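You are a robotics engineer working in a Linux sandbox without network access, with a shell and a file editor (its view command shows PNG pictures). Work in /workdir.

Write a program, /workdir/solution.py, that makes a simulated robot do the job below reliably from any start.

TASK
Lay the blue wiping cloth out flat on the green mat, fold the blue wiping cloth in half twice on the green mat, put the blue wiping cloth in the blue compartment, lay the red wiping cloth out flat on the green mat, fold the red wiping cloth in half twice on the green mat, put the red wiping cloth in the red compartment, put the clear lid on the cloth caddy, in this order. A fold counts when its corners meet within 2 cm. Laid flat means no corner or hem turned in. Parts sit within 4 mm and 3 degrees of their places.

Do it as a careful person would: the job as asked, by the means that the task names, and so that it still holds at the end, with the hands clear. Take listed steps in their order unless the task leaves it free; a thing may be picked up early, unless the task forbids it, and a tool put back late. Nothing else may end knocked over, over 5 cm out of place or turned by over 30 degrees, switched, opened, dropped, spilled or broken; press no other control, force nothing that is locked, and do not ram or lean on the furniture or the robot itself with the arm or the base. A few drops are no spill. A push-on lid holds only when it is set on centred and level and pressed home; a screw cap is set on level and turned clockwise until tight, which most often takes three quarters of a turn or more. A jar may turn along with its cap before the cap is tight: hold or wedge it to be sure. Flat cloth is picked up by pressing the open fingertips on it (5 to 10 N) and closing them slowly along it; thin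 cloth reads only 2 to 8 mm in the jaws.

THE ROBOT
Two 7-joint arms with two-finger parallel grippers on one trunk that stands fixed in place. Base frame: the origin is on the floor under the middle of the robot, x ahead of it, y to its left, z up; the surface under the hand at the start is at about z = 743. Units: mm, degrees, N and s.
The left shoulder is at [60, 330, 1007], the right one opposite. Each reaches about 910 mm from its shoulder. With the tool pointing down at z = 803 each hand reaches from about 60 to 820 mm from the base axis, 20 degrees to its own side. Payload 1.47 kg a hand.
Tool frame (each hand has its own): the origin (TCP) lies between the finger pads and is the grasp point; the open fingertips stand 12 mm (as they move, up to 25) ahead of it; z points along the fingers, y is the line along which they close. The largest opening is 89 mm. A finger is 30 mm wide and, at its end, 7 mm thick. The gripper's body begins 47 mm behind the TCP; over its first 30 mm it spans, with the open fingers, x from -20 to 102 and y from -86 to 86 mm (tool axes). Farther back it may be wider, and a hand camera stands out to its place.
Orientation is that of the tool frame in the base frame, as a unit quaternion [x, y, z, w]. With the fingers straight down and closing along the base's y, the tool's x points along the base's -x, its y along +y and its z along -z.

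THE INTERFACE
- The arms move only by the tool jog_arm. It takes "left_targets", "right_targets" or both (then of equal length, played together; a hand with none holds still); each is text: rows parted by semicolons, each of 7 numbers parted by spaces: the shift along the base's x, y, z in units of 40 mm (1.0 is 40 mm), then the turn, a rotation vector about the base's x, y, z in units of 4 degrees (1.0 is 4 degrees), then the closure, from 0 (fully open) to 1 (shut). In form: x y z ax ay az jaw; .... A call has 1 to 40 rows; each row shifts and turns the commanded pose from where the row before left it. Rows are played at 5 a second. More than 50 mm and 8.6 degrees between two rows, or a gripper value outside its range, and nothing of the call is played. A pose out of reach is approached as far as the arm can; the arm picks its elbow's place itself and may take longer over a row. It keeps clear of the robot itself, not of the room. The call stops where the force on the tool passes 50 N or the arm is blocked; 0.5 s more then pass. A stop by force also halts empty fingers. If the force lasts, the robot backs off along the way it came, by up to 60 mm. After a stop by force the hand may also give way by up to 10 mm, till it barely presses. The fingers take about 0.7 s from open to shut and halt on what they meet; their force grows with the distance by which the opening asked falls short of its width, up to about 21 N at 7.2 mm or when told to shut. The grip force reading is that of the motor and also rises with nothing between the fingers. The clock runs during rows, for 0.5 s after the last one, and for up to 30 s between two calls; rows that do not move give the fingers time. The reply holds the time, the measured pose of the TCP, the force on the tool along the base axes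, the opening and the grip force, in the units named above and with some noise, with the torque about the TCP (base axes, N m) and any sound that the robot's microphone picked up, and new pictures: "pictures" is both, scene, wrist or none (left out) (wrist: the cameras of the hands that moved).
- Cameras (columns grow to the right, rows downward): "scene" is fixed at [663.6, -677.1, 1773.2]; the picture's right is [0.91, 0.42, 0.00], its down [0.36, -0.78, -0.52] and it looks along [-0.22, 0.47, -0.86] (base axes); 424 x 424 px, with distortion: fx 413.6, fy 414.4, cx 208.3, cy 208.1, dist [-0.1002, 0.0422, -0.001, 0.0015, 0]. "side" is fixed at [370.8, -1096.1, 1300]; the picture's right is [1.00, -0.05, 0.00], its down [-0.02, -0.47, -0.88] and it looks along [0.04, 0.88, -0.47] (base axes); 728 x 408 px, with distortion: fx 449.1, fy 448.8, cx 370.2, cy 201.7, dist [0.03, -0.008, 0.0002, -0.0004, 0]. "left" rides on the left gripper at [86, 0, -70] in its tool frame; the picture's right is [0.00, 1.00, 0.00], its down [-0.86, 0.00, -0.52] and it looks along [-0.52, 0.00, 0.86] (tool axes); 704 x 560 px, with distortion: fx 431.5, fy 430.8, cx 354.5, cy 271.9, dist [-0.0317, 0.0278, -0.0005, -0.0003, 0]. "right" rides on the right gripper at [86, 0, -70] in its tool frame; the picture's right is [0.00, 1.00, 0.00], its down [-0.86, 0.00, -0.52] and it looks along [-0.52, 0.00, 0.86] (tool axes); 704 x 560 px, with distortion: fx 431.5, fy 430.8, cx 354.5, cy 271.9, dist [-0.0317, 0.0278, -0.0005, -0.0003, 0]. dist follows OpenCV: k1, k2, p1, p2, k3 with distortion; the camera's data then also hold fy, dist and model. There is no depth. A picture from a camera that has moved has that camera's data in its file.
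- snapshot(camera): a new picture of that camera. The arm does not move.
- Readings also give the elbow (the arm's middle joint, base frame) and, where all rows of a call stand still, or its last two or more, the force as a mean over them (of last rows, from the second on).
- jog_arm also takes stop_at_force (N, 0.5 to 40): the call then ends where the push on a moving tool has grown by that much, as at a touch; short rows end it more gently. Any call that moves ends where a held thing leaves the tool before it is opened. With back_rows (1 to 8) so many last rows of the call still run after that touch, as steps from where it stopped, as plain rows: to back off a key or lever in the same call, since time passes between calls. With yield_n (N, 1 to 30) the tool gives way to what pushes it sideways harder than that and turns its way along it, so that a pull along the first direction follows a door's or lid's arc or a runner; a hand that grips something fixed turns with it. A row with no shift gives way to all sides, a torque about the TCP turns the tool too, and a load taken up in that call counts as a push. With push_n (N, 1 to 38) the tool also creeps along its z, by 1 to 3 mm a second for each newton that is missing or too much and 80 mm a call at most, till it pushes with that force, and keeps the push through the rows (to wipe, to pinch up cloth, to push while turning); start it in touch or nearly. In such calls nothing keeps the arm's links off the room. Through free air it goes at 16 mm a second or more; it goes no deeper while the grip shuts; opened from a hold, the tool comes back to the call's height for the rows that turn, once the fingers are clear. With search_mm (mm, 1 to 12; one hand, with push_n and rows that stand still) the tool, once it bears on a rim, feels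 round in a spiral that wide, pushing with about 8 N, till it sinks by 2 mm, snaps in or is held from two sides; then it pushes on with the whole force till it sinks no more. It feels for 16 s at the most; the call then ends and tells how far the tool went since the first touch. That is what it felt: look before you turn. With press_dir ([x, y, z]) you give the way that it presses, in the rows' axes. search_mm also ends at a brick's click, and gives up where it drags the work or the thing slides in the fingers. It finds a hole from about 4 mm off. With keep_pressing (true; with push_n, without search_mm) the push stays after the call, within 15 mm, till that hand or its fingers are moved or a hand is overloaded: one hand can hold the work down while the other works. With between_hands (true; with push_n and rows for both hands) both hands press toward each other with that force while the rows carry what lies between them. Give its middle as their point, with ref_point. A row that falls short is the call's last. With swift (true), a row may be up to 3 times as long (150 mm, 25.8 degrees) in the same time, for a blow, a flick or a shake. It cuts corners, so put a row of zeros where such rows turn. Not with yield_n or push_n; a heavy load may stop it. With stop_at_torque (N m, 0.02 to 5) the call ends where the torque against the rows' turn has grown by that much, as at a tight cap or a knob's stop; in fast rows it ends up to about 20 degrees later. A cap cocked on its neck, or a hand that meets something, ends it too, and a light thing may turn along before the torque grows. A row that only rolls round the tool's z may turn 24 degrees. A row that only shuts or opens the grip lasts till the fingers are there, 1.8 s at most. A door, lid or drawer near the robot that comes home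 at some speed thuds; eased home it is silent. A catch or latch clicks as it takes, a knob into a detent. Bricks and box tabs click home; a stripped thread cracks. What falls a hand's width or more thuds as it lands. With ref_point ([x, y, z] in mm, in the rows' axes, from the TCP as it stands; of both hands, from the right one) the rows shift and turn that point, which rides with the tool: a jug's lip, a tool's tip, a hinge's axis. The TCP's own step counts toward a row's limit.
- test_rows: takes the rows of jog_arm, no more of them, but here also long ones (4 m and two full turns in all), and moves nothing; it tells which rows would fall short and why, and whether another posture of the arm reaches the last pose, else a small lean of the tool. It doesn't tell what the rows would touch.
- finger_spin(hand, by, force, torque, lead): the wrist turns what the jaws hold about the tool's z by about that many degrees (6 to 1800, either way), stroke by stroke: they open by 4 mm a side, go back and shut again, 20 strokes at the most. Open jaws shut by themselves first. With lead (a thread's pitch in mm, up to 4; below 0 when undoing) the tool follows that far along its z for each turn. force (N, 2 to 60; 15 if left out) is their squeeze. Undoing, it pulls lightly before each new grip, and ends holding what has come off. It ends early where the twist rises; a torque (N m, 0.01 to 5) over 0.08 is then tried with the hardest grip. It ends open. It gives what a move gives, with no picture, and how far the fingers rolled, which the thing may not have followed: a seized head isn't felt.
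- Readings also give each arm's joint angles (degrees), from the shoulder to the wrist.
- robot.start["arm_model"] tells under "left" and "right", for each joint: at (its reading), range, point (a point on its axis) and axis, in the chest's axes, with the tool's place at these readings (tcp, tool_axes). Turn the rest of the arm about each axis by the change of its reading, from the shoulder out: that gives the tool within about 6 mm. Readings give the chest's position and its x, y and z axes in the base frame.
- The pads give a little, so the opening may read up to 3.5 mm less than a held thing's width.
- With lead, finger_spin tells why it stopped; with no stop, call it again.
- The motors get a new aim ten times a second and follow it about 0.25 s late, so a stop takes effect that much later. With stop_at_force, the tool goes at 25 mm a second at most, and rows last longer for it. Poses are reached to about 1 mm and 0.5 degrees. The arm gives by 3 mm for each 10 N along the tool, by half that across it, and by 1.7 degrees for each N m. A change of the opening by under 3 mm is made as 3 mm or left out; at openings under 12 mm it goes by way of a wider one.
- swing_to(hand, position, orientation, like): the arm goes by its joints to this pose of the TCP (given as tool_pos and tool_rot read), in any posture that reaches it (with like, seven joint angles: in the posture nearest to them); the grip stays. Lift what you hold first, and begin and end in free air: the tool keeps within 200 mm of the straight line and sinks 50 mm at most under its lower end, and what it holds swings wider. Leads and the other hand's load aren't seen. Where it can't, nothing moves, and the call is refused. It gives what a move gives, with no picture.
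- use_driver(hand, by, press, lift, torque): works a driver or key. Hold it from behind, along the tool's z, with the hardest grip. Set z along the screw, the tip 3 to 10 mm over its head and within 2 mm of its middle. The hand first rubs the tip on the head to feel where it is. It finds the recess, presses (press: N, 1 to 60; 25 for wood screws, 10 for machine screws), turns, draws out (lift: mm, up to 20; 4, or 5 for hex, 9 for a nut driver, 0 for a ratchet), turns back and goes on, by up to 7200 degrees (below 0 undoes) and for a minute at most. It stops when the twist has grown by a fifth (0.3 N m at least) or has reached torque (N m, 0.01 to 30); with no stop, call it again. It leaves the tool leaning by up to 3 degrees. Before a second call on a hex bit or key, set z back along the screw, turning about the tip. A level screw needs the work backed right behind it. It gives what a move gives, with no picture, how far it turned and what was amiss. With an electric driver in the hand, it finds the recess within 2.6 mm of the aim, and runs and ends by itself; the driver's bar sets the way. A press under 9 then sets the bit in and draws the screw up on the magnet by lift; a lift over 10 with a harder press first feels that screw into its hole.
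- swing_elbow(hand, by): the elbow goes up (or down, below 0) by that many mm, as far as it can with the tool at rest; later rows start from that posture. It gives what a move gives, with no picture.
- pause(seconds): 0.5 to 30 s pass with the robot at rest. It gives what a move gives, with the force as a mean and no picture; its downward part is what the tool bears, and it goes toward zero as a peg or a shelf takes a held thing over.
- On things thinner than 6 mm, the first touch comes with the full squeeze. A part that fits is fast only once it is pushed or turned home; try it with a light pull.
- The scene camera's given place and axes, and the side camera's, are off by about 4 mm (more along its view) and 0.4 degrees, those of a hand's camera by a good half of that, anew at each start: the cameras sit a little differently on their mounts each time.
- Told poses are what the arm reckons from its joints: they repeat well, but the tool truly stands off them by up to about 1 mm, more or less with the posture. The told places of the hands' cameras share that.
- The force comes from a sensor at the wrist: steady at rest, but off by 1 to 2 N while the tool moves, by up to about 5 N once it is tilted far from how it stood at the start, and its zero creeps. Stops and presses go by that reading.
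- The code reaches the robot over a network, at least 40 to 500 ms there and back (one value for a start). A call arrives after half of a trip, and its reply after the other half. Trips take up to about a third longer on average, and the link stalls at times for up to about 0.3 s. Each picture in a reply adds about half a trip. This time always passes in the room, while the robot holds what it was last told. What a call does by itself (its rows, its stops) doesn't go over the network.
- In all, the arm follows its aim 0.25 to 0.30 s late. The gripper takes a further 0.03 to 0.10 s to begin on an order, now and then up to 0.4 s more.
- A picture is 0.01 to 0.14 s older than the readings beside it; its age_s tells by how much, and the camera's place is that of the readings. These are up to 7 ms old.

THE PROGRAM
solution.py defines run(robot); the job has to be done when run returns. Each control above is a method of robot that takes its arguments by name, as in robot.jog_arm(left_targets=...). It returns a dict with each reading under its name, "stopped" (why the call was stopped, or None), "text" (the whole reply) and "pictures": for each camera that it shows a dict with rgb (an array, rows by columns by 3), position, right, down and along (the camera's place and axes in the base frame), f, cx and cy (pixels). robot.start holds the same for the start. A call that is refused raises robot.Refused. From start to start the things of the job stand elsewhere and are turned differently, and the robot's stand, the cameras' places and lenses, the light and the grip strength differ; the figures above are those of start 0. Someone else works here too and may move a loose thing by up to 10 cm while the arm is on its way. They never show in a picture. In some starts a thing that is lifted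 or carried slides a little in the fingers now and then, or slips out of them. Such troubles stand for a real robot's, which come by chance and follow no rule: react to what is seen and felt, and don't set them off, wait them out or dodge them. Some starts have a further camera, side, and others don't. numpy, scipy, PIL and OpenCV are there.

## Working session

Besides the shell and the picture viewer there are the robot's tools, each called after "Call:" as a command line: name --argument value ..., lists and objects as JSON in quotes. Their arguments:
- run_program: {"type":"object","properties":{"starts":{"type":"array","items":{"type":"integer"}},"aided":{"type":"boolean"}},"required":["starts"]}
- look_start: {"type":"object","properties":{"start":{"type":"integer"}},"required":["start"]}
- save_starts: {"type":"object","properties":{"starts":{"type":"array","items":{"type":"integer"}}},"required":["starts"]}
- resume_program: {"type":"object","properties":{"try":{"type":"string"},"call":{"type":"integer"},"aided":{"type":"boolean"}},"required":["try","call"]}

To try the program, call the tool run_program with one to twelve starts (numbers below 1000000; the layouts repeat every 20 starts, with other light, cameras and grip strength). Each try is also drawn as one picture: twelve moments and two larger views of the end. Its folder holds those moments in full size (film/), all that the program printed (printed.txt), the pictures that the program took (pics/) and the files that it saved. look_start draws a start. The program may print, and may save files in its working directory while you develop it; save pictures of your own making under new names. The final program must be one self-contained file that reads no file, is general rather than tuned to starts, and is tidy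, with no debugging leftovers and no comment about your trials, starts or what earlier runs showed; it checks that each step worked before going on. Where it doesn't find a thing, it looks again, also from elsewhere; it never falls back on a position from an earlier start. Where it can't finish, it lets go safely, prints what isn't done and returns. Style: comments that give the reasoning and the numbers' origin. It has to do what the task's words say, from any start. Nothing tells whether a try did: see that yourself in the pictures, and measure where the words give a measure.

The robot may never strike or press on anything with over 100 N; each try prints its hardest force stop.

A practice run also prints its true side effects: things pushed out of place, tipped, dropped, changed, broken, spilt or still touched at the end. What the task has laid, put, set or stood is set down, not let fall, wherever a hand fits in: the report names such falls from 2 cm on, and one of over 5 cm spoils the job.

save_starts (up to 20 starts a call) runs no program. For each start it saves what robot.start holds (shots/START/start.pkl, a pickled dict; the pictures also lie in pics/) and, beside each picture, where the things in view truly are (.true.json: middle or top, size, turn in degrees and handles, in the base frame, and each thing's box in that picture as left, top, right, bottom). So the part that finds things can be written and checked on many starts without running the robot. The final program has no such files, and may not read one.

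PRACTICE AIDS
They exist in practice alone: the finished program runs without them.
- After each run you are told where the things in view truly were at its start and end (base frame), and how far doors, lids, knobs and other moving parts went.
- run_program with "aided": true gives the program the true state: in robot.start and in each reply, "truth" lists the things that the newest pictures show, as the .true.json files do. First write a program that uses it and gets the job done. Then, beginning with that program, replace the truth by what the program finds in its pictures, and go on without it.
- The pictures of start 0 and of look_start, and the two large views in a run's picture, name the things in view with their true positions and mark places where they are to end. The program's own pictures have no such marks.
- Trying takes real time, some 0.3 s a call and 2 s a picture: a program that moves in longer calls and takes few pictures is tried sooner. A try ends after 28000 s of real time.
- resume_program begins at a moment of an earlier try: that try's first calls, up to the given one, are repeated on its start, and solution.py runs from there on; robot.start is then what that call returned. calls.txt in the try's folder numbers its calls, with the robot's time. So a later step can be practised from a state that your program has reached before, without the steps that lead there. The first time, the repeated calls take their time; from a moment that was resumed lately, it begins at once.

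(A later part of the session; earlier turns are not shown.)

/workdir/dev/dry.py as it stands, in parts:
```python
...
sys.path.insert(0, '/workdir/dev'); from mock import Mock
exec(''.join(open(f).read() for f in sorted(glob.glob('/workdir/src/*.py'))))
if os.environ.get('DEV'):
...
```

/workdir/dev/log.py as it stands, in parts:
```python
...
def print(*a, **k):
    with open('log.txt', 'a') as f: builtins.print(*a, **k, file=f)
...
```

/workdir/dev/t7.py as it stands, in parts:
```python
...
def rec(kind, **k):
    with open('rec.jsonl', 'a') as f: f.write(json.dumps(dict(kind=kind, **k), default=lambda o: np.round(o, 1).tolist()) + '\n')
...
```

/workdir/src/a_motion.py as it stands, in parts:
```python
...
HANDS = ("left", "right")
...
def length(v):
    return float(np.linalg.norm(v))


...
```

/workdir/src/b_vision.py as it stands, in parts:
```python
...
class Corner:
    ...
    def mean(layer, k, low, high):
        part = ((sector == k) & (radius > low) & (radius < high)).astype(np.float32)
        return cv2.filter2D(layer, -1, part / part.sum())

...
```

View /workdir/t.png

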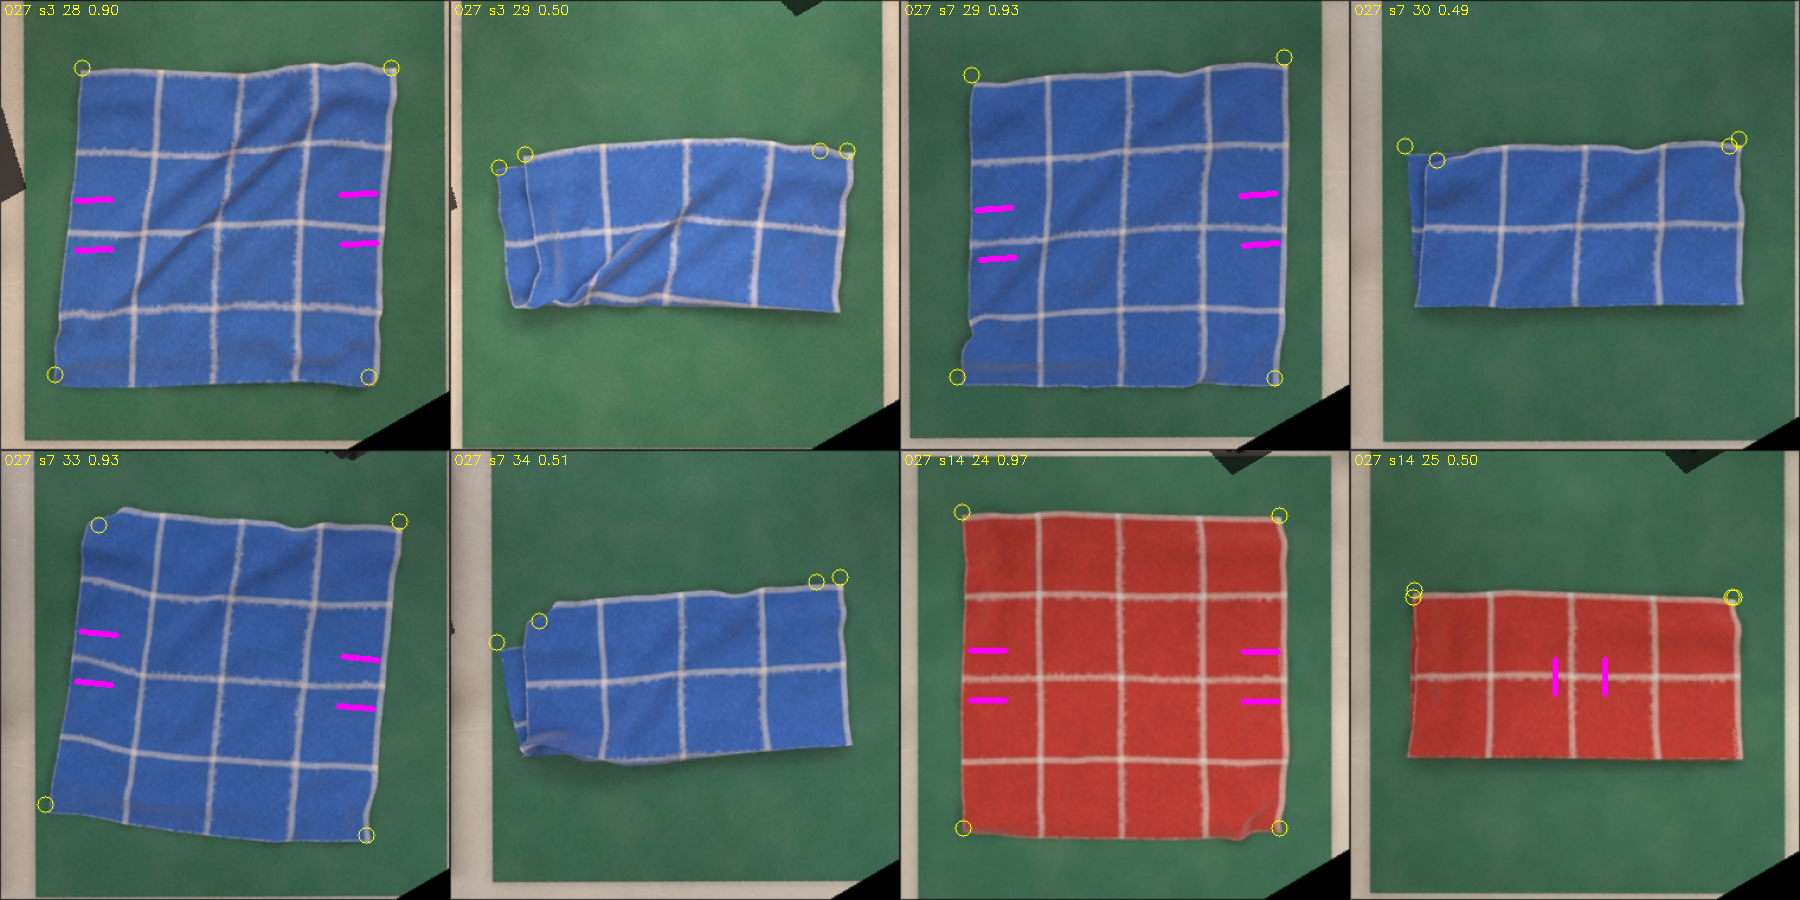

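```bash
cd /workdir && cat > dev/r2.py <<'EOF'
import sys,glob,json,numpy as np
np.set_printoptions(linewidth=200,suppress=True)
def unit(v): return v/np.linalg.norm(v)
I=lambda v:np.round(v).astype(int).tolist()
for f in sorted(sum([glob.glob('/workdir/runs/%s_*/rec.jsonl'%r) for r in sys.argv[1:]],[])):
    for l in open(f):
        r=json.loads(l)
        if r['kind']=='f1':
            k0=np.array(r['before']['k']); c=k0.mean(0)
            names=[('F' if p[0]>c[0] else 'N')+('L' if p[1]>c[1] else 'R') for p in k0]
            o=[names.index(n) for n in ('NR','FR','FL','NL')]   # after fold 2, bottom to top: NR(top of strip..)
        if r['kind'] not in ('f2','relay','stow'): continue
        V=r['V']; K={s:np.array(r[s]['k'])[o] for s in ('before','hang','ramp','laid','after') if s in r}
        print(f.split('/')[-2][4:], r['kind'], 'k%d-%d'%(r['pic0'],r['pic']), ' '.join('%s=%g'%(n,V[n]) for n in ('hands','lean','shallow','bias','w','out','press','roll','land')), 'F',r.get('F'))
        k=K['before']
        if r['kind']=='f2':
            print('    pinch off', [(h[0],I(np.array(p[0])-k[:,:2].mean(0)),round(p[1])) for h,p in r['pinch'].items()], 'before', I(k-k.mean(0)))
        for s in K:
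            T=r[s]['tips']
            if T and s not in ('before','after'):
                t=np.mean([v[:3] for v in T.values()],0)
                print('    %-6s w%s z%d'%(s,[v[3] for v in T.values()],t[2]-743), I(K[s]-t))
            else: print('    %-6s'%s, I(K[s]-K[s].mean(0)), 'spread %.0f'%max(np.linalg.norm(a-b) for a in K[s] for b in K[s]))
EOF
python3 dev/r2.py 027;  R=130 PLAIN=1 python3 dev/show.py 5 360 runs/027_start14/k_{12,13,14,15,17,25,26,27,28,30}.pkl runs/027_start13/k_{10,11,12}.pkl runs/027_start5/k_{11,27}.pkl
```

```text
start13 f2 k10-11 hands=1 lean=0 shallow=5 bias=8 w=60 out=2 press=10 roll=0 land=4 F [[8.0, -1.3]]
    pinch off [('r', [75, 11], -179)] before [[3, -139, 1], [1, -134, 2], [-2, 139, -3], [-3, 134, -1]]
    before [[3, -139, 1], [1, -134, 2], [-2, 139, -3], [-3, 134, -1]] spread 278
    hang   w[3.1] z146 [[-64, -22, -126], [-49, -8, -147], [-65, 1, -117], [-65, 8, -101]]
    ramp   w[3.1] z29 [[-83, 98, -25], [-52, 131, -28], [-70, 104, -22], [-70, 92, -20]]
    laid   w[3.1] z10 [[-85, 101, -6], [-55, 135, -9], [-72, 108, -3], [-72, 96, -2]]
    after  [[-14, -9, -1], [16, 25, -4], [-1, -2, 1], [-1, -15, 3]] spread 45
start13 relay k11-12 hands=1 lean=0 shallow=4 bias=8 w=50 out=6 press=12 roll=7 land=6 F [[10.1, 0.7]]
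    before [[-14, -9, -1], [16, 25, -4], [-1, -2, 1], [-1, -15, 3]] spread 45
    hang   w[3.1] z157 [[-66, -22, -126], [-44, -10, -145], [-62, -4, -116], [-65, 11, -98]]
    ramp   w[3.1] z29 [[-60, 104, -29], [-51, 131, -29], [-69, 106, -21], [-69, 91, -20]]
    laid   w[3.1] z11 [[-60, 109, -10], [-50, 135, -10], [-70, 110, -2], [-70, 95, -2]]
    after  [[3, -2, -4], [13, 24, -4], [-7, -1, 4], [-10, -21, 4]] spread 51
start13 stow k12-14 hands=1 lean=0 shallow=4 bias=8 w=50 out=6 press=12 roll=7 land=6 F None
    before [[3, -2, -4], [13, 24, -4], [-7, -1, 4], [-10, -21, 4]] spread 51
    after  [[0, 2, -4], [9, 23, -4], [-5, -4, 5], [-4, -20, 4]] spread 46
start14 f2 k12-13 hands=2 lean=25 shallow=3 bias=8 w=60 out=2 press=10 roll=0 land=10 F [[8.7, 3.6], [7.0, 3.3]]
    pinch off [('l', [27, 12], -1), ('r', [110, 10], -181)] before [[4, -131, 9], [-2, -140, -4], [2, 135, -4], [-4, 136, -2]]
    before [[4, -131, 9], [-2, -140, -4], [2, 135, -4], [-4, 136, -2]] spread 276
    hang   w[5.2, 7.2] z144 [[-67, -15, -122], [-73, 3, -132], [-68, 17, -100], [-76, 31, -93]]
    ramp   w[5.2, 6.7] z28 [[-79, 100, -28], [-80, 113, -26], [-73, 87, -22], [-80, 86, -20]]
    laid   w[5.2, 7.2] z19 [[-80, 101, -19], [-80, 114, -18], [-74, 89, -14], [-80, 88, -11]]
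    after  [[-1, 4, -4], [-1, 16, -2], [4, -10, 1], [-2, -10, 6]] spread 28
start14 relay k13-14 hands=2 lean=25 shallow=4 bias=8 w=64 out=8 press=12 roll=6 land=6 F [[9.7, -2.7]]
    before [[-1, 4, -4], [-1, 16, -2], [4, -10, 1], [-2, -10, 6]] spread 28
    hang   w[3.5] z136 [[-73, -18, -111], [-88, -6, -107], [-64, 6, -83], [-74, 34, -58]]
    ramp   w[3.5] z29 [[-83, 91, -29], [-98, 91, -29], [-69, 74, -22], [-83, 59, -18]]
    laid   w[3.5] z15 [[-85, 93, -15], [-99, 93, -15], [-71, 75, -9], [-84, 59, -4]]
    after  [[0, 14, -5], [-14, 13, -5], [14, -6, 2], [2, -22, 7]] spread 40
start14 relay k14-15 hands=2 lean=25 shallow=4 bias=8 w=64 out=8 press=12 roll=6 land=6 F [[8.5, -3.0]]
    before [[0, 14, -5], [-14, 13, -5], [14, -6, 2], [2, -22, 7]] spread 40
    hang   w[6.7] z141 [[-54, -9, -121], [-76, 6, -110], [-57, 15, -74], [-71, 19, -54]]
    ramp   w[6.7] z28 [[-65, 109, -28], [-79, 101, -28], [-59, 69, -23], [-74, 54, -23]]
    laid   w[6.7] z15 [[-66, 113, -15], [-79, 105, -15], [-60, 73, -9], [-75, 59, -6]]
    after  [[1, 27, -4], [-12, 19, -3], [13, -16, 2], [-3, -30, 6]] spread 58
start14 stow k15-17 hands=2 lean=25 shallow=4 bias=8 w=75 out=2 press=12 roll=0 land=6 F None
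    before [[1, 27, -4], [-12, 19, -3], [13, -16, 2], [-3, -30, 6]] spread 58
    after  [[12, 41, -3], [-19, 16, -3], [11, -17, 2], [-5, -39, 5]] spread 82
start14 f2 k25-26 hands=1 lean=0 shallow=3 bias=4 w=60 out=2 press=10 roll=0 land=10 F [[6.8, -1.3]]
    pinch off [('r', [68, 5], -180)] before [[-4, -134, 2], [2, -135, 1], [2, 136, -2], [2, 134, 0]]
    before [[-4, -134, 2], [2, -135, 1], [2, 136, -2], [2, 134, 0]] spread 271
    hang   w[3.5] z146 [[-48, -22, -124], [-39, -22, -134], [-59, -2, -111], [-60, 10, -105]]
    ramp   w[3.5] z30 [[-64, 95, -30], [-56, 116, -30], [-73, 93, -26], [-75, 93, -24]]
    laid   w[3.5] z16 [[-65, 97, -15], [-56, 117, -15], [-74, 94, -11], [-76, 94, -9]]
    after  [[2, -3, -2], [11, 17, -2], [-7, -6, 2], [-7, -7, 4]] spread 31
start14 relay k26-27 hands=1 lean=0 shallow=4 bias=4 w=64 out=8 press=12 roll=6 land=6 F [[8.5, -1.7]]
    before [[2, -3, -2], [11, 17, -2], [-7, -6, 2], [-7, -7, 4]] spread 31
    hang   w[4.1] z133 [[-56, -21, -112], [-56, -19, -113], [-69, -5, -93], [-68, 5, -90]]
    ramp   w[4.1] z29 [[-64, 91, -29], [-66, 104, -29], [-70, 86, -22], [-70, 89, -20]]
    laid   w[4.1] z12 [[-65, 91, -12], [-66, 105, -12], [-71, 87, -5], [-71, 89, -3]]
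    after  [[3, 1, -4], [3, 14, -4], [-3, -6, 3], [-3, -8, 5]] spread 25
start14 relay k27-28 hands=1 lean=25 shallow=4 bias=4 w=60 out=2 press=12 roll=0 land=6 F [[8.9, -3.1]]
    before [[3, 1, -4], [3, 14, -4], [-3, -6, 3], [-3, -8, 5]] spread 25
    hang   w[9.6] z128 [[-60, -13, -103], [-69, -6, -99], [-66, 13, -81], [-65, 20, -77]]
    ramp   w[9.6] z30 [[-71, 77, -29], [-77, 85, -29], [-68, 74, -20], [-66, 77, -19]]
    laid   w[9.6] z16 [[-72, 80, -15], [-78, 88, -15], [-69, 77, -7], [-68, 79, -5]]
    after  [[0, 0, -4], [-6, 9, -4], [2, -4, 4], [4, -4, 6]] spread 19
start14 stow k28-30 hands=1 lean=25 shallow=4 bias=4 w=75 out=2 press=12 roll=0 land=6 F None
    before [[0, 0, -4], [-6, 9, -4], [2, -4, 4], [4, -4, 6]] spread 19
    after  [[4, -10, -1], [-14, -3, -1], [18, -4, 0], [-8, 18, 2]] spread 33
start5 f2 k10-11 hands=1 lean=25 shallow=5 bias=0 w=60 out=2 press=10 roll=0 land=10 F [[8.8, -1.3]]
    pinch off [('r', [61, 0], -180)] before [[-5, -137, 0], [8, -138, 0], [4, 137, 0], [-7, 139, 0]]
    before [[-5, -137, 0], [8, -138, 0], [4, 137, 0], [-7, 139, 0]] spread 277
    hang   w[3.2] z146 [[-59, -1, -115], [-20, -6, -128], [-64, 12, -101], [-64, 17, -107]]
    ramp   w[3.2] z30 [[-64, 95, -29], [-22, 118, -28], [-68, 90, -28], [-71, 102, -28]]
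    laid   w[3.2] z20 [[-64, 96, -20], [-22, 119, -19], [-69, 91, -19], [-71, 103, -19]]
    after  [[-8, -6, -1], [34, 16, 0], [-12, -10, 0], [-15, 0, 0]] spread 53
start5 stow k11-13 hands=1 lean=25 shallow=5 bias=0 w=64 out=8 press=12 roll=6 land=10 F None
    before [[-8, -6, -1], [34, 16, 0], [-12, -10, 0], [-15, 0, 0]] spread 53
    after  [[-38, -6, -24], [59, 34, 12], [10, -7, 34], [-31, -20, -22]] spread 111
start5 f2 k26-27 hands=1 lean=25 shallow=5 bias=8 w=45 out=8 press=10 roll=6 land=4 F [[6.5, 0.9]]
    pinch off [('r', [64, 12], -180)] before [[-4, -133, -7], [2, -135, -7], [4, 131, 3], [-4, 138, 10]]
    before [[-4, -133, -7], [2, -135, -7], [4, 131, 3], [-4, 138, 10]] spread 274
    hang   w[9.7] z153 [[-55, -16, -128], [22, -68, -152], [4, 17, -145], [-51, 15, -116]]
    ramp   w[9.7] z29 [[-75, 101, -26], [25, 103, -29], [45, 169, -19], [-56, 106, -19]]
    laid   w[9.7] z14 [[-76, 101, -10], [24, 102, -13], [44, 168, -2], [-57, 107, -3]]
    after  [[-60, -18, -2], [40, -18, -6], [60, 50, 5], [-40, -14, 4]] spread 137
start7 f2 k10-11 hands=1 lean=25 shallow=3 bias=4 w=45 out=2 press=10 roll=0 land=10 F [[7.1, 0.6]]
    pinch off [('r', [70, 3], -183)] before [[-2, -137, 2], [-2, -138, 0], [10, 137, 0], [-4, 137, 0]]
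    before [[-2, -137, 2], [-2, -138, 0], [10, 137, 0], [-4, 137, 0]] spread 275
    hang   w[10.6] z154 [[-56, 3, -130], [-3, -67, -146], [0, 23, -154], [-67, 30, -110]]
    ramp   w[10.6] z30 [[-72, 111, -27], [6, 95, -28], [22, 181, -29], [-80, 103, -29]]
    laid   w[10.6] z21 [[-73, 112, -17], [6, 96, -19], [22, 181, -17], [-81, 104, -19]]
    after  [[-40, -11, 0], [38, -27, -2], [52, 58, 4], [-50, -20, -2]] spread 128
```

View /workdir/t.png

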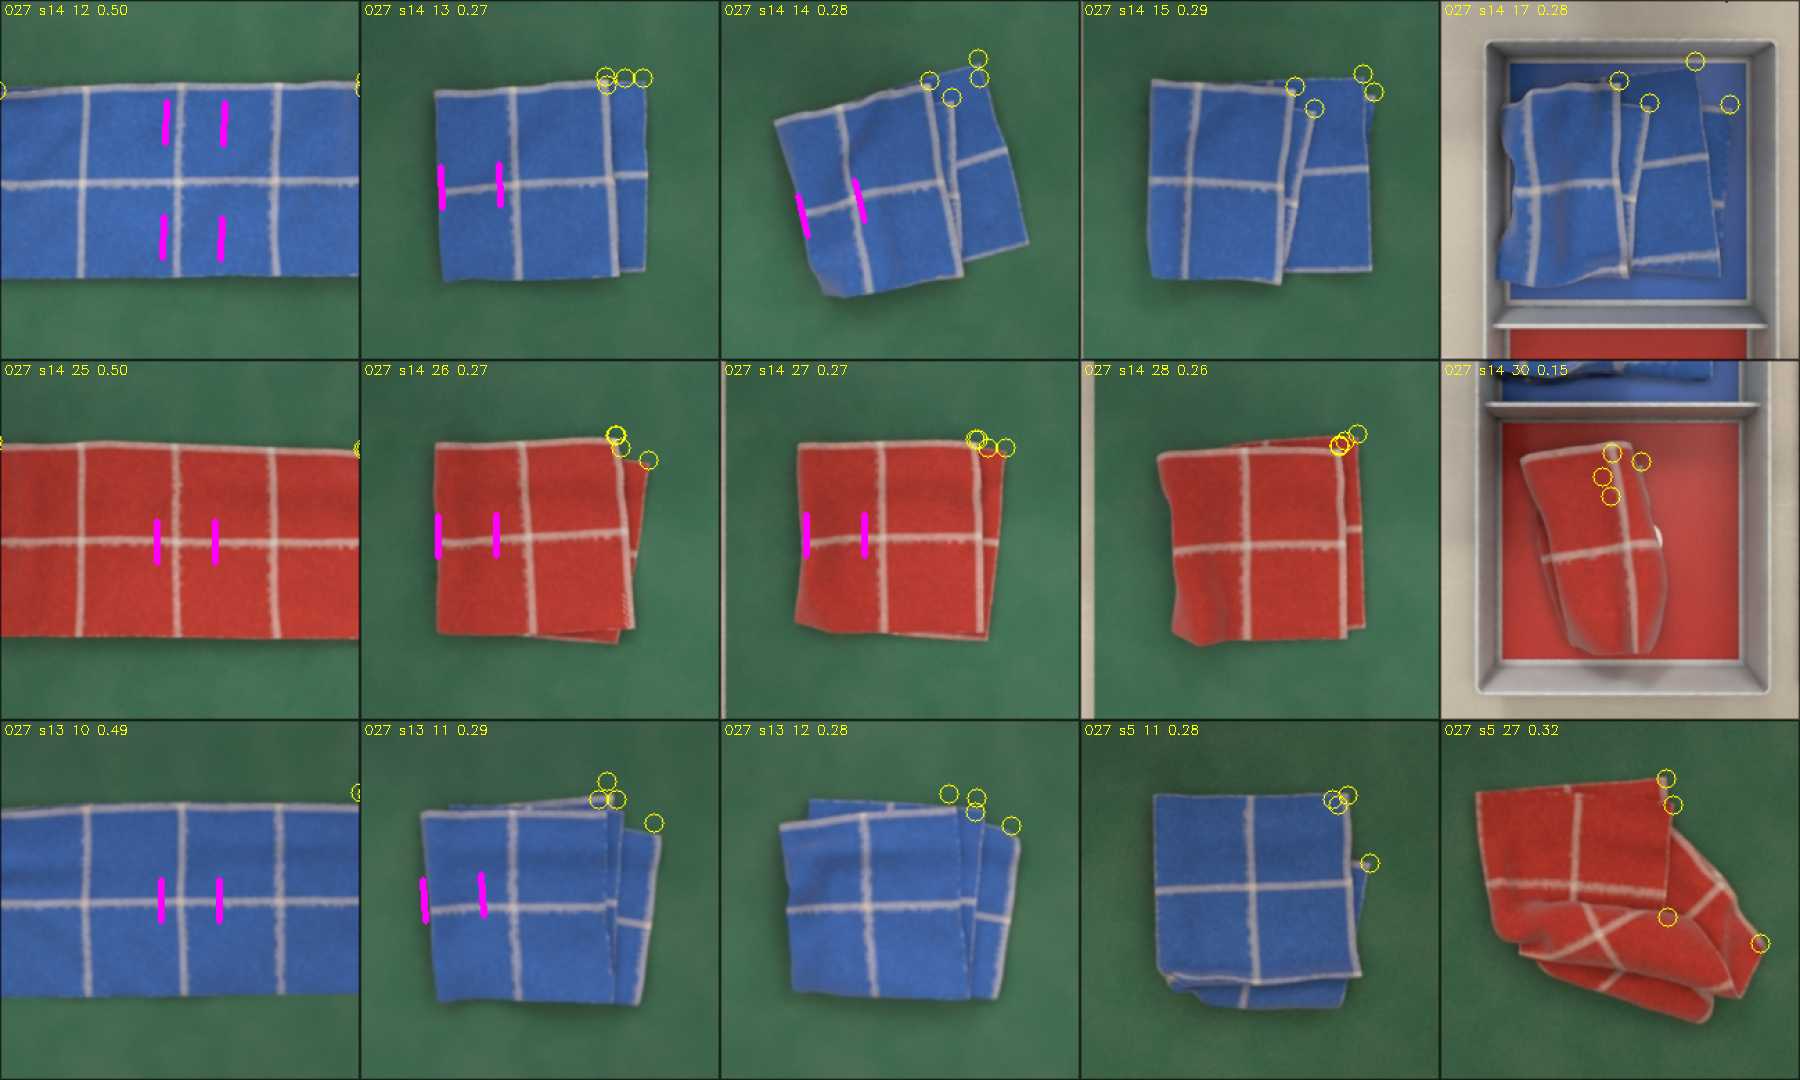

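```bash
cd /workdir && for s in 1 11 16; do echo == $s; grep -E "^(H |     seen|     hem way|.*>> smooth)" runs/027_start$s/log.txt | cut -c1-110 | head -42 | tail -30; done
```

```text
== 1
235s >> smooth 340,168,9 340,-105,1 602,-103,1 589,164,1 0.96
     seen sides [267, 278, 270, 281] cut 5 dent 6 area 0.952 at [488, 41] +1
     hem way -1
H spread=3 draw=20 0.86
     seen sides [273, 285, 215, 274] cut 11 dent 11 area 0.865 at [499, 29] -7
291s >> smooth 353,163,6 377,-107,1 572,-141,0 617,125,1 0.86
     seen sides [271, 282, 225, 265] cut 12 dent 13 area 0.858 at [496, 27] -7
     hem way 1
H spread=3 draw=10 0.94
     seen sides [273, 277, 260, 281] cut 9 dent 9 area 0.947 at [490, 43] -1
344s >> smooth 346,171,8 343,-101,1 595,-105,1 601,161,1 0.94
     seen sides [282, 275, 258, 282] cut 6 dent 5 area 0.957 at [494, 43] -3
377s >> smooth 350,173,8 342,-99,1 597,-105,2 620,161,1 0.95
     seen sides [281, 275, 258, 281] cut 6 dent 5 area 0.953 at [494, 43] -2
     hem way -1
H spread=3 draw=10 0.87
     seen sides [280, 287, 216, 274] cut 10 dent 10 area 0.875 at [522, 40] -3
418s >> smooth 364,163,5 421,-99,2 612,-120,5 632,153,1 0.87
     seen sides [276, 281, 224, 267] cut 11 dent 12 area 0.869 at [519, 39] -3
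     hem way 1
H spread=6 draw=0 0.95
     seen sides [274, 278, 262, 281] cut 10 dent 10 area 0.949 at [482, 41] +0
472s >> smooth 332,166,7 339,-106,1 589,-104,1 588,166,1 0.95
     seen sides [280, 277, 262, 279] cut 8 dent 6 area 0.958 at [486, 42] -0
     hem way -1
H spread=6 draw=10 0.83
     seen sides [269, 286, 207, 271] cut 15 dent 13 area 0.835 at [501, 18] -15
526s >> smooth 370,163,1 373,-101,1 551,-160,-1 628,106,1 0.83
     seen sides [258, 266, 241, 274] cut 15 dent 15 area 0.864 at [487, 20] -14
555s >> smooth 361,166,1 328,-94,1 544,-151,-2 615,112,1 0.86
== 11
232s >> smooth 294,-104,1 335,124,5 553,169,10 548,-100,2 0.92
     seen sides [262, 270, 271, 258] cut 19 dent 15 area 0.892 at [444, 39] +1
     hem way 1
H spread=3 draw=0 0.92
     seen sides [261, 279, 270, 264] cut 20 dent 15 area 0.907 at [439, 37] +1
298s >> smooth 301,-108,1 332,123,4 553,169,12 553,-100,2 0.92
     seen sides [267, 271, 270, 261] cut 21 dent 16 area 0.905 at [445, 37] +1
     hem way 1
H spread=6 draw=10 0.92
     seen sides [259, 273, 275, 266] cut 21 dent 16 area 0.912 at [443, 41] -2
359s >> smooth 295,-95,1 342,135,4 562,170,7 554,-101,1 0.92
     seen sides [266, 269, 271, 260] cut 21 dent 16 area 0.900 at [449, 44] -2
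     hem way 1
H spread=6 draw=10 0.93
     seen sides [257, 274, 276, 267] cut 21 dent 16 area 0.910 at [440, 39] -1
426s >> smooth 296,-99,1 338,131,5 556,170,3 553,-101,2 0.93
     seen sides [267, 270, 271, 263] cut 22 dent 16 area 0.910 at [447, 42] -1
     seen sides [267, 270, 271, 263] cut 22 dent 16 area 0.910 at [447, 42] -1
     hem way 1
H spread=6 draw=0 0.91
     seen sides [253, 271, 274, 267] cut 21 dent 15 area 0.897 at [437, 45] -2
494s >> smooth 291,-90,1 338,138,6 555,171,6 547,-99,1 0.91
     seen sides [265, 268, 272, 261] cut 22 dent 16 area 0.901 at [444, 45] -3
     hem way 1
H spread=6 draw=0 0.92
     seen sides [261, 279, 270, 266] cut 21 dent 16 area 0.910 at [437, 39] +0
560s >> smooth 297,-104,1 332,127,4 551,171,3 547,-103,2 0.92
     seen sides [266, 269, 271, 262] cut 22 dent 16 area 0.905 at [442, 39] +0
     hem way 1
H spread=6 draw=10 0.92
== 16
     seen sides [229, 273, 227, 275] cut 11 dent 9 area 0.795 at [532, 94] +2
     hem way 1
H spread=3 draw=10 0.94
     seen sides [274, 279, 256, 277] cut 12 dent 10 area 0.935 at [490, 90] -1
269s >> smooth 347,217,2 338,-54,1 594,-60,1 601,210,2 0.94
     seen sides [277, 274, 265, 275] cut 9 dent 8 area 0.948 at [496, 87] -1
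298s >> smooth 346,212,1 348,-59,1 609,-65,1 603,208,2 0.96
     seen sides [276, 275, 266, 277] cut 9 dent 8 area 0.952 at [496, 87] -1
     hem way -1
H spread=3 draw=10 0.88
     seen sides [230, 291, 266, 267] cut 14 dent 14 area 0.875 at [527, 74] -2
359s >> smooth 430,203,3 386,-44,1 625,-74,1 624,201,1 0.88
     seen sides [237, 269, 262, 272] cut 13 dent 11 area 0.858 at [521, 79] -2
     hem way 1
H spread=0 draw=10 0.93
     seen sides [269, 277, 259, 280] cut 12 dent 10 area 0.933 at [487, 88] -1
420s >> smooth 341,216,1 335,-55,1 588,-62,1 591,212,2 0.93
     seen sides [269, 278, 259, 280] cut 12 dent 10 area 0.934 at [487, 89] -1
     hem way -1
H spread=3 draw=20 0.86
     seen sides [223, 289, 261, 267] cut 14 dent 12 area 0.849 at [515, 75] -3
477s >> smooth 422,206,1 369,-42,1 603,-76,1 611,200,2 0.86
     seen sides [228, 281, 259, 261] cut 16 dent 14 area 0.829 at [488, 58] -5
     hem way 1
H spread=0 draw=20 0.92
     seen sides [260, 279, 254, 281] cut 11 dent 9 area 0.911 at [485, 77] -0
540s >> smooth 347,202,1 341,-70,1 581,-67,1 588,204,1 0.92
     seen sides [262, 280, 257, 281] cut 11 dent 10 area 0.921 at [486, 78] +0
     seen sides [262, 280, 257, 281] cut 11 dent 9 area 0.921 at [486, 77] +0
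     hem way -1
```

```bash
cd /workdir && cat > dev/rh.py <<'EOF'
import sys,glob,json,pickle,os,numpy as np
exec(''.join(open(f).read() for f in sorted(glob.glob('/workdir/src/*.py'))))
I=lambda v:np.round(v).astype(int).tolist()
rows=[]
for f in sorted(sum([glob.glob('/workdir/runs/%s_*/rec.jsonl'%r) for r in sys.argv[1:]],[])):
    for l in open(f):
        r=json.loads(l)
        if r['kind']!='hem': continue
        if r['after']['open'] is None or r['after']['open']<0.6: continue
        w=r['way']; k=np.array(r['after']['k']); c=k.mean(0)
        try:
            names=[('H' if (p[0]-c[0])*w>0 else 'T')+('L' if p[1]>c[1] else 'R') for p in k]
            o=[names.index(n) for n in ('HL','HR','TL','TR')]
        except ValueError: continue
        k=k[o]; hang=np.array(r['hang']['k'])[o]; laid=np.array(r['laid']['k'])[o]
        tl,tr=(np.array(r['laid']['tips'][h][:3]) for h in HANDS); hl,hr=(np.array(r['hang']['tips'][h][:3]) for h in HANDS)
        rows.append((r['V']['spread'],r['V']['draw'],'%s k%d way%+d open %.2f->%.2f sides %d %d hem %d tail %d shear %+d %+d | hang H %s %s T %s %s| laid H %s %s T %d %d'%(f.split('/')[-2][9:],r['pic'],w,r['before']['open'] or 0,r['after']['open'],length(k[0]-k[2]),length(k[1]-k[3]),length(k[0]-k[1]),length(k[2]-k[3]),k[0,1]-k[2,1],k[1,1]-k[3,1],I(hang[0]-hl),I(hang[1]-hr),I((hang[2]-hl)[1:]),I((hang[3]-hr)[1:]),I((laid[0]-tl)[:2]),I((laid[1]-tr)[:2]),abs(laid[2]-tl)[0],abs(laid[3]-tr)[0])))
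for s,d,t in sorted(rows,key=lambda r:r[:2]): print(s,d,t)
EOF
python3 dev/rh.py 027
```

```text
0 0 12 k10 way+1 open 0.92->0.87 sides 215 205 hem 255 tail 272 shear -5 +12 | hang H [0, -15, 16] [4, -29, -1] T [1, -244] [-31, -247]| laid H [0, -15] [6, -28] T 225 223
0 0 14 k10 way-1 open 0.48->0.69 sides 259 132 hem 274 tail 220 shear +14 -81 | hang H [-8, 16, -15] [-9, -36, -15] T [6, -218] [13, -163]| laid H [-14, 17] [-15, -37] T 204 77
0 10 1 k15 way+1 open 0.93->0.96 sides 249 262 hem 267 tail 273 shear -4 +2 | hang H [0, -2, 0] [9, -15, -23] T [-5, -249] [-19, -239]| laid H [0, -1] [21, -11] T 222 227
0 10 1 k36 way+1 open 0.82->0.94 sides 252 248 hem 270 tail 271 shear +3 +4 | hang H [1, -1, 0] [1, -22, 0] T [3, -250] [-22, -231]| laid H [0, 0] [1, -23] T 232 225
0 10 10 k9 way+1 open 0.80->0.93 sides 263 243 hem 270 tail 275 shear -25 -18 | hang H [8, 6, -13] [0, -30, -1] T [20, -233] [-14, -245]| laid H [14, 8] [4, -31] T 205 222
0 10 16 k19 way+1 open 0.85->0.93 sides 250 253 hem 274 tail 271 shear -4 -7 | hang H [1, 1, 1] [1, -26, -1] T [8, -237] [-9, -228]| laid H [1, 2] [1, -26] T 226 232
0 20 10 k18 way-1 open 0.55->0.81 sides 233 216 hem 264 tail 275 shear -32 -19 | hang H [-4, 12, -29] [7, -26, -27] T [9, -218] [-32, -216]| laid H [-21, 9] [5, -26] T 196 199
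0 20 11 k38 way+1 open 0.92->0.91 sides 222 254 hem 275 tail 233 shear +48 +4 | hang H [0, 11, 0] [1, -23, 0] T [-24, -220] [-24, -246]| laid H [0, 10] [1, -25] T 193 227
0 20 13 k28 way-1 open 0.47->0.84 sides 248 205 hem 271 tail 272 shear +42 +39 | hang H [-3, 11, -16] [-13, -20, -4] T [-34, -227] [-56, -184]| laid H [-14, 11] [-14, -19] T 215 165
0 20 16 k23 way+1 open 0.84->0.92 sides 241 240 hem 271 tail 272 shear +2 +3 | hang H [1, 2, 1] [3, -28, 0] T [2, -233] [-15, -225]| laid H [1, 2] [1, -27] T 220 222
3 0 1 k32 way+1 open 0.96->0.93 sides 251 236 hem 270 tail 272 shear +41 +41 | hang H [0, 0, -1] [5, -24, -7] T [-4, -249] [-29, -234]| laid H [0, -1] [11, -20] T 229 219
3 0 10 k15 way+1 open 0.86->0.94 sides 254 251 hem 274 tail 273 shear -1 -2 | hang H [1, 12, -1] [2, -24, 3] T [13, -251] [-21, -239]| laid H [0, 13] [1, -24] T 231 226
3 0 11 k23 way+1 open 0.92->0.92 sides 225 252 hem 269 tail 233 shear +46 +8 | hang H [2, 12, 9] [2, -21, 2] T [-30, -219] [-26, -243]| laid H [3, 12] [1, -21] T 194 224
3 0 12 k40 way-1 open 0.76->0.89 sides 233 254 hem 262 tail 256 shear -21 -27 | hang H [0, -5, 1] [-12, -29, -4] T [-9, -246] [-26, -239]| laid H [0, -5] [-11, -29] T 225 231
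3 10 0 k38 way+1 open 0.77->0.97 sides 266 265 hem 268 tail 266 shear -40 -42 | hang H [0, -1, 13] [10, -26, -3] T [-8, -253] [-28, -244]| laid H [1, -2] [9, -27] T 233 227
3 10 0 k40 way+1 open 0.96->0.95 sides 256 250 hem 269 tail 266 shear -2 -5 | hang H [2, -1, -1] [2, -25, 0] T [2, -241] [-16, -244]| laid H [1, -1] [1, -24] T 224 228
3 10 1 k19 way+1 open 0.86->0.94 sides 255 252 hem 266 tail 272 shear -10 -4 | hang H [0, 1, -1] [4, -29, -5] T [1, -249] [-31, -231]| laid H [0, 2] [8, -26] T 229 222
3 10 1 k22 way-1 open 0.95->0.87 sides 268 192 hem 268 tail 273 shear +10 +21 | hang H [-2, 6, -28] [5, -23, -27] T [6, -215] [-24, -217]| laid H [-21, 4] [8, -11] T 200 192
3 10 1 k29 way+1 open 0.86->0.96 sides 256 261 hem 270 tail 272 shear +0 +2 | hang H [0, -2, 0] [7, -30, 2] T [0, -249] [-29, -234]| laid H [0, -2] [8, -29] T 231 228
3 10 13 k9 way+1 open 0.94->0.95 sides 254 257 hem 269 tail 274 shear +5 +10 | hang H [0, 6, 1] [0, -23, 0] T [-1, -247] [-31, -246]| laid H [1, 6] [1, -23] T 227 226
3 10 13 k31 way-1 open 0.96->0.98 sides 268 264 hem 275 tail 275 shear +0 +0 | hang H [-2, 9, -16] [-12, -21, -10] T [10, -227] [-20, -228]| laid H [-14, 8] [-13, -21] T 215 209
3 10 16 k14 way+1 open 0.80->0.94 sides 254 256 hem 270 tail 271 shear -7 -6 | hang H [1, 3, 0] [3, -26, -2] T [9, -239] [-21, -244]| laid H [0, 3] [2, -26] T 221 228
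3 10 16 k17 way-1 open 0.96->0.88 sides 194 240 hem 250 tail 275 shear +2 +30 | hang H [4, -2, -36] [-4, -21, -34] T [1, -198] [-33, -207]| laid H [14, -3] [5, -12] T 191 187
3 10 16 k29 way+1 open 0.79->0.94 sides 260 261 hem 268 tail 271 shear -4 -1 | hang H [1, -1, 0] [2, -28, 0] T [3, -238] [-25, -237]| laid H [1, -2] [2, -28] T 230 228
3 10 16 k31 way-1 open 0.94->0.89 sides 237 234 hem 240 tail 275 shear +12 +47 | hang H [1, 4, -31] [7, 4, -33] T [5, -193] [-29, -204]| laid H [-5, 9] [-1, -1] T 191 188
3 10 3 k26 way+1 open 0.73->0.82 sides 244 241 hem 249 tail 244 shear -36 -43 | hang H [-4, 28, 16] [0, -16, -2] T [46, -222] [39, -228]| laid H [-3, 27] [0, -16] T 211 199
3 10 5 k19 way+1 open 0.66->0.97 sides 258 270 hem 250 tail 277 shear -46 -20 | hang H [12, -1, -30] [5, -16, -14] T [20, -234] [-19, -234]| laid H [11, -10] [14, -16] T 225 225
3 10 7 k9 way+1 open 0.87->0.97 sides 256 265 hem 274 tail 275 shear -53 -54 | hang H [6, 15, -14] [1, -25, 0] T [27, -234] [-2, -237]| laid H [13, 15] [2, -24] T 208 227
3 20 1 k17 way-1 open 0.96->0.86 sides 266 197 hem 271 tail 269 shear +38 +34 | hang H [-1, 6, -29] [7, -24, -28] T [4, -206] [-24, -218]| laid H [-24, 4] [2, -29] T 198 195
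3 20 10 k12 way-1 open 0.56->0.80 sides 222 186 hem 268 tail 275 shear -31 -16 | hang H [-15, 10, -23] [3, -26, -30] T [9, -218] [-29, -216]| laid H [-26, 11] [18, -6] T 192 198
3 20 13 k24 way-1 open 0.53->0.98 sides 271 256 hem 268 tail 273 shear +27 +31 | hang H [-1, 10, -17] [-16, -20, -11] T [-12, -229] [-40, -212]| laid H [-15, 11] [-13, -18] T 218 200
3 20 14 k24 way+1 open 0.82->0.97 sides 264 267 hem 267 tail 268 shear +0 +1 | hang H [5, 7, -9] [1, -15, 0] T [9, -245] [-15, -246]| laid H [14, 8] [0, -14] T 234 238
3 20 16 k10 way+1 open 0.78->0.93 sides 254 243 hem 266 tail 275 shear +53 +59 | hang H [0, -1, -2] [5, -31, 1] T [7, -241] [-34, -247]| laid H [0, -1] [3, -31] T 219 222
3 20 16 k21 way-1 open 0.93->0.86 sides 189 236 hem 253 tail 276 shear +6 +34 | hang H [5, 0, -35] [6, -9, -35] T [-2, -196] [-35, -198]| laid H [13, 2] [-3, -12] T 188 185
3 20 5 k25 way-1 open 0.97->0.97 sides 265 251 hem 274 tail 267 shear +55 +46 | hang H [-9, 15, -14] [-5, -15, -14] T [3, -225] [-15, -234]| laid H [-15, 16] [-14, -16] T 213 204
6 0 1 k24 way+1 open 0.86->0.95 sides 256 250 hem 270 tail 272 shear +0 +2 | hang H [1, 1, -1] [1, -22, 1] T [4, -249] [-21, -230]| laid H [1, 2] [1, -22] T 232 225
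6 0 1 k34 way-1 open 0.93->0.83 sides 253 179 hem 272 tail 274 shear +7 +16 | hang H [-7, 8, -28] [3, -21, -34] T [-7, -212] [-38, -196]| laid H [-22, 5] [17, -21] T 192 183
6 0 10 k21 way+1 open 0.87->0.94 sides 259 246 hem 272 tail 273 shear +24 +23 | hang H [1, 8, 0] [1, -21, 2] T [-4, -247] [-34, -213]| laid H [1, 10] [2, -21] T 230 210
6 0 11 k21 way+1 open 0.83->0.92 sides 222 254 hem 269 tail 231 shear +45 +4 | hang H [-1, 11, 6] [1, -23, 0] T [-32, -215] [-26, -243]| laid H [0, 11] [0, -25] T 190 229
6 0 11 k30 way+1 open 0.93->0.91 sides 219 256 hem 270 tail 232 shear +33 -9 | hang H [-1, 11, -1] [1, -22, 0] T [-24, -221] [-26, -246]| laid H [0, 11] [1, -23] T 186 232
6 0 11 k32 way+1 open 0.92->0.92 sides 223 250 hem 274 tail 233 shear +44 +1 | hang H [0, 12, -1] [1, -23, 2] T [-25, -221] [-25, -244]| laid H [-1, 11] [1, -24] T 192 228
6 0 11 k36 way+1 open 0.93->0.93 sides 222 253 hem 274 tail 233 shear +42 -1 | hang H [0, 12, 0] [0, -22, 2] T [-23, -219] [-23, -244]| laid H [0, 12] [1, -22] T 193 228
6 0 12 k12 way-1 open 0.86->0.95 sides 264 263 hem 268 tail 271 shear -1 +2 | hang H [-11, 4, -21] [-8, -25, -29] T [1, -220] [-33, -211]| laid H [-23, 0] [-26, -31] T 206 204
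6 0 3 k28 way-1 open 0.83->0.90 sides 261 260 hem 261 tail 265 shear +19 +23 | hang H [2, 9, -14] [-8, -17, -14] T [-4, -231] [-35, -230]| laid H [-10, 10] [-14, -16] T 219 217
6 0 5 k9 way+1 open 0.65->0.97 sides 266 267 hem 270 tail 275 shear -4 +1 | hang H [7, 21, -10] [6, -19, -12] T [27, -231] [-19, -235]| laid H [12, 19] [14, -20] T 221 220
6 0 7 k32 way-1 open 0.49->0.95 sides 264 250 hem 251 tail 272 shear +24 +45 | hang H [-8, 20, -11] [1, 10, -16] T [-2, -232] [-30, -219]| laid H [-15, 19] [-2, 11] T 216 210
6 10 0 k9 way+1 open 0.88->0.84 sides 198 208 hem 259 tail 271 shear +4 +17 | hang H [1, -11, 14] [1, -28, -1] T [-4, -249] [-33, -246]| laid H [2, -11] [0, -27] T 224 220
6 10 0 k11 way-1 open 0.84->0.97 sides 235 267 hem 268 tail 263 shear +7 +4 | hang H [0, 10, -28] [-7, -22, -28] T [3, -217] [-23, -214]| laid H [1, 10] [-26, -23] T 201 199
6 10 1 k26 way-1 open 0.95->0.83 sides 264 187 hem 264 tail 276 shear +57 +59 | hang H [-4, 3, -28] [-2, -14, -31] T [-8, -216] [-37, -203]| laid H [-13, -8] [-8, -14] T 201 168
6 10 11 k25 way+1 open 0.93->0.92 sides 222 259 hem 271 tail 234 shear +35 -6 | hang H [0, 12, 1] [1, -21, 1] T [-26, -220] [-24, -245]| laid H [0, 12] [0, -22] T 190 227
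6 10 11 k27 way+1 open 0.93->0.93 sides 221 257 hem 271 tail 233 shear +39 -2 | hang H [-1, 14, -1] [1, -23, 2] T [-25, -219] [-24, -244]| laid H [-1, 14] [1, -23] T 188 227
6 10 11 k34 way+1 open 0.92->0.92 sides 230 255 hem 271 tail 234 shear +43 +4 | hang H [0, 12, 0] [1, -21, 0] T [-22, -218] [-22, -246]| laid H [0, 11] [0, -22] T 194 227
6 10 14 k11 way+1 open 0.69->0.96 sides 271 267 hem 270 tail 267 shear -3 -6 | hang H [10, 15, -12] [9, -11, -12] T [27, -236] [0, -228]| laid H [15, 16] [12, -10] T 219 215
6 10 16 k12 way-1 open 0.93->0.81 sides 189 197 hem 277 tail 270 shear +2 -5 | hang H [1, 8, -38] [-11, -23, -40] T [2, -198] [-30, -202]| laid H [11, 17] [14, -22] T 188 196
6 10 16 k26 way-1 open 0.93->0.76 sides 178 168 hem 272 tail 273 shear +13 +14 | hang H [5, 4, -34] [9, -19, -36] T [2, -197] [-29, -200]| laid H [16, 14] [13, -24] T 189 173
6 10 5 k23 way-1 open 0.51->0.98 sides 255 256 hem 272 tail 256 shear +36 +20 | hang H [-8, 13, -13] [-3, -12, -14] T [-2, -221] [-13, -234]| laid H [-13, 14] [-14, -12] T 201 203
6 20 13 k21 way+1 open 0.93->0.99 sides 265 255 hem 274 tail 269 shear +6 +1 | hang H [0, 9, 1] [1, -20, 0] T [4, -250] [-23, -236]| laid H [0, 9] [1, -19] T 239 227
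6 20 7 k29 way+1 open 0.74->0.93 sides 271 255 hem 268 tail 264 shear -8 -12 | hang H [13, 28, -6] [7, -10, -10] T [27, -230] [22, -214]| laid H [13, 25] [12, -10] T 227 212
```

```bash
cd /workdir && R=170 PLAIN=1 python3 dev/show.py 4 450 runs/027_start11/k_{19,21,23}.pkl runs/027_start1/k_{17,18,19}.pkl runs/027_start13/k_21.pkl runs/027_start5/k_9.pkl 2>&1 | tail -1 || true; ls runs/027_start5/k_09.pkl;  R=170 PLAIN=1 python3 dev/show.py 4 450 runs/027_start11/k_{19,21,23}.pkl runs/027_start1/k_{17,18,19}.pkl runs/027_start13/k_21.pkl runs/027_start5/k_09.pkl
```

```text
FileNotFoundError: [Errno 2] No such file or directory: 'runs/027_start5/k_9.pkl'
runs/027_start5/k_09.pkl
```

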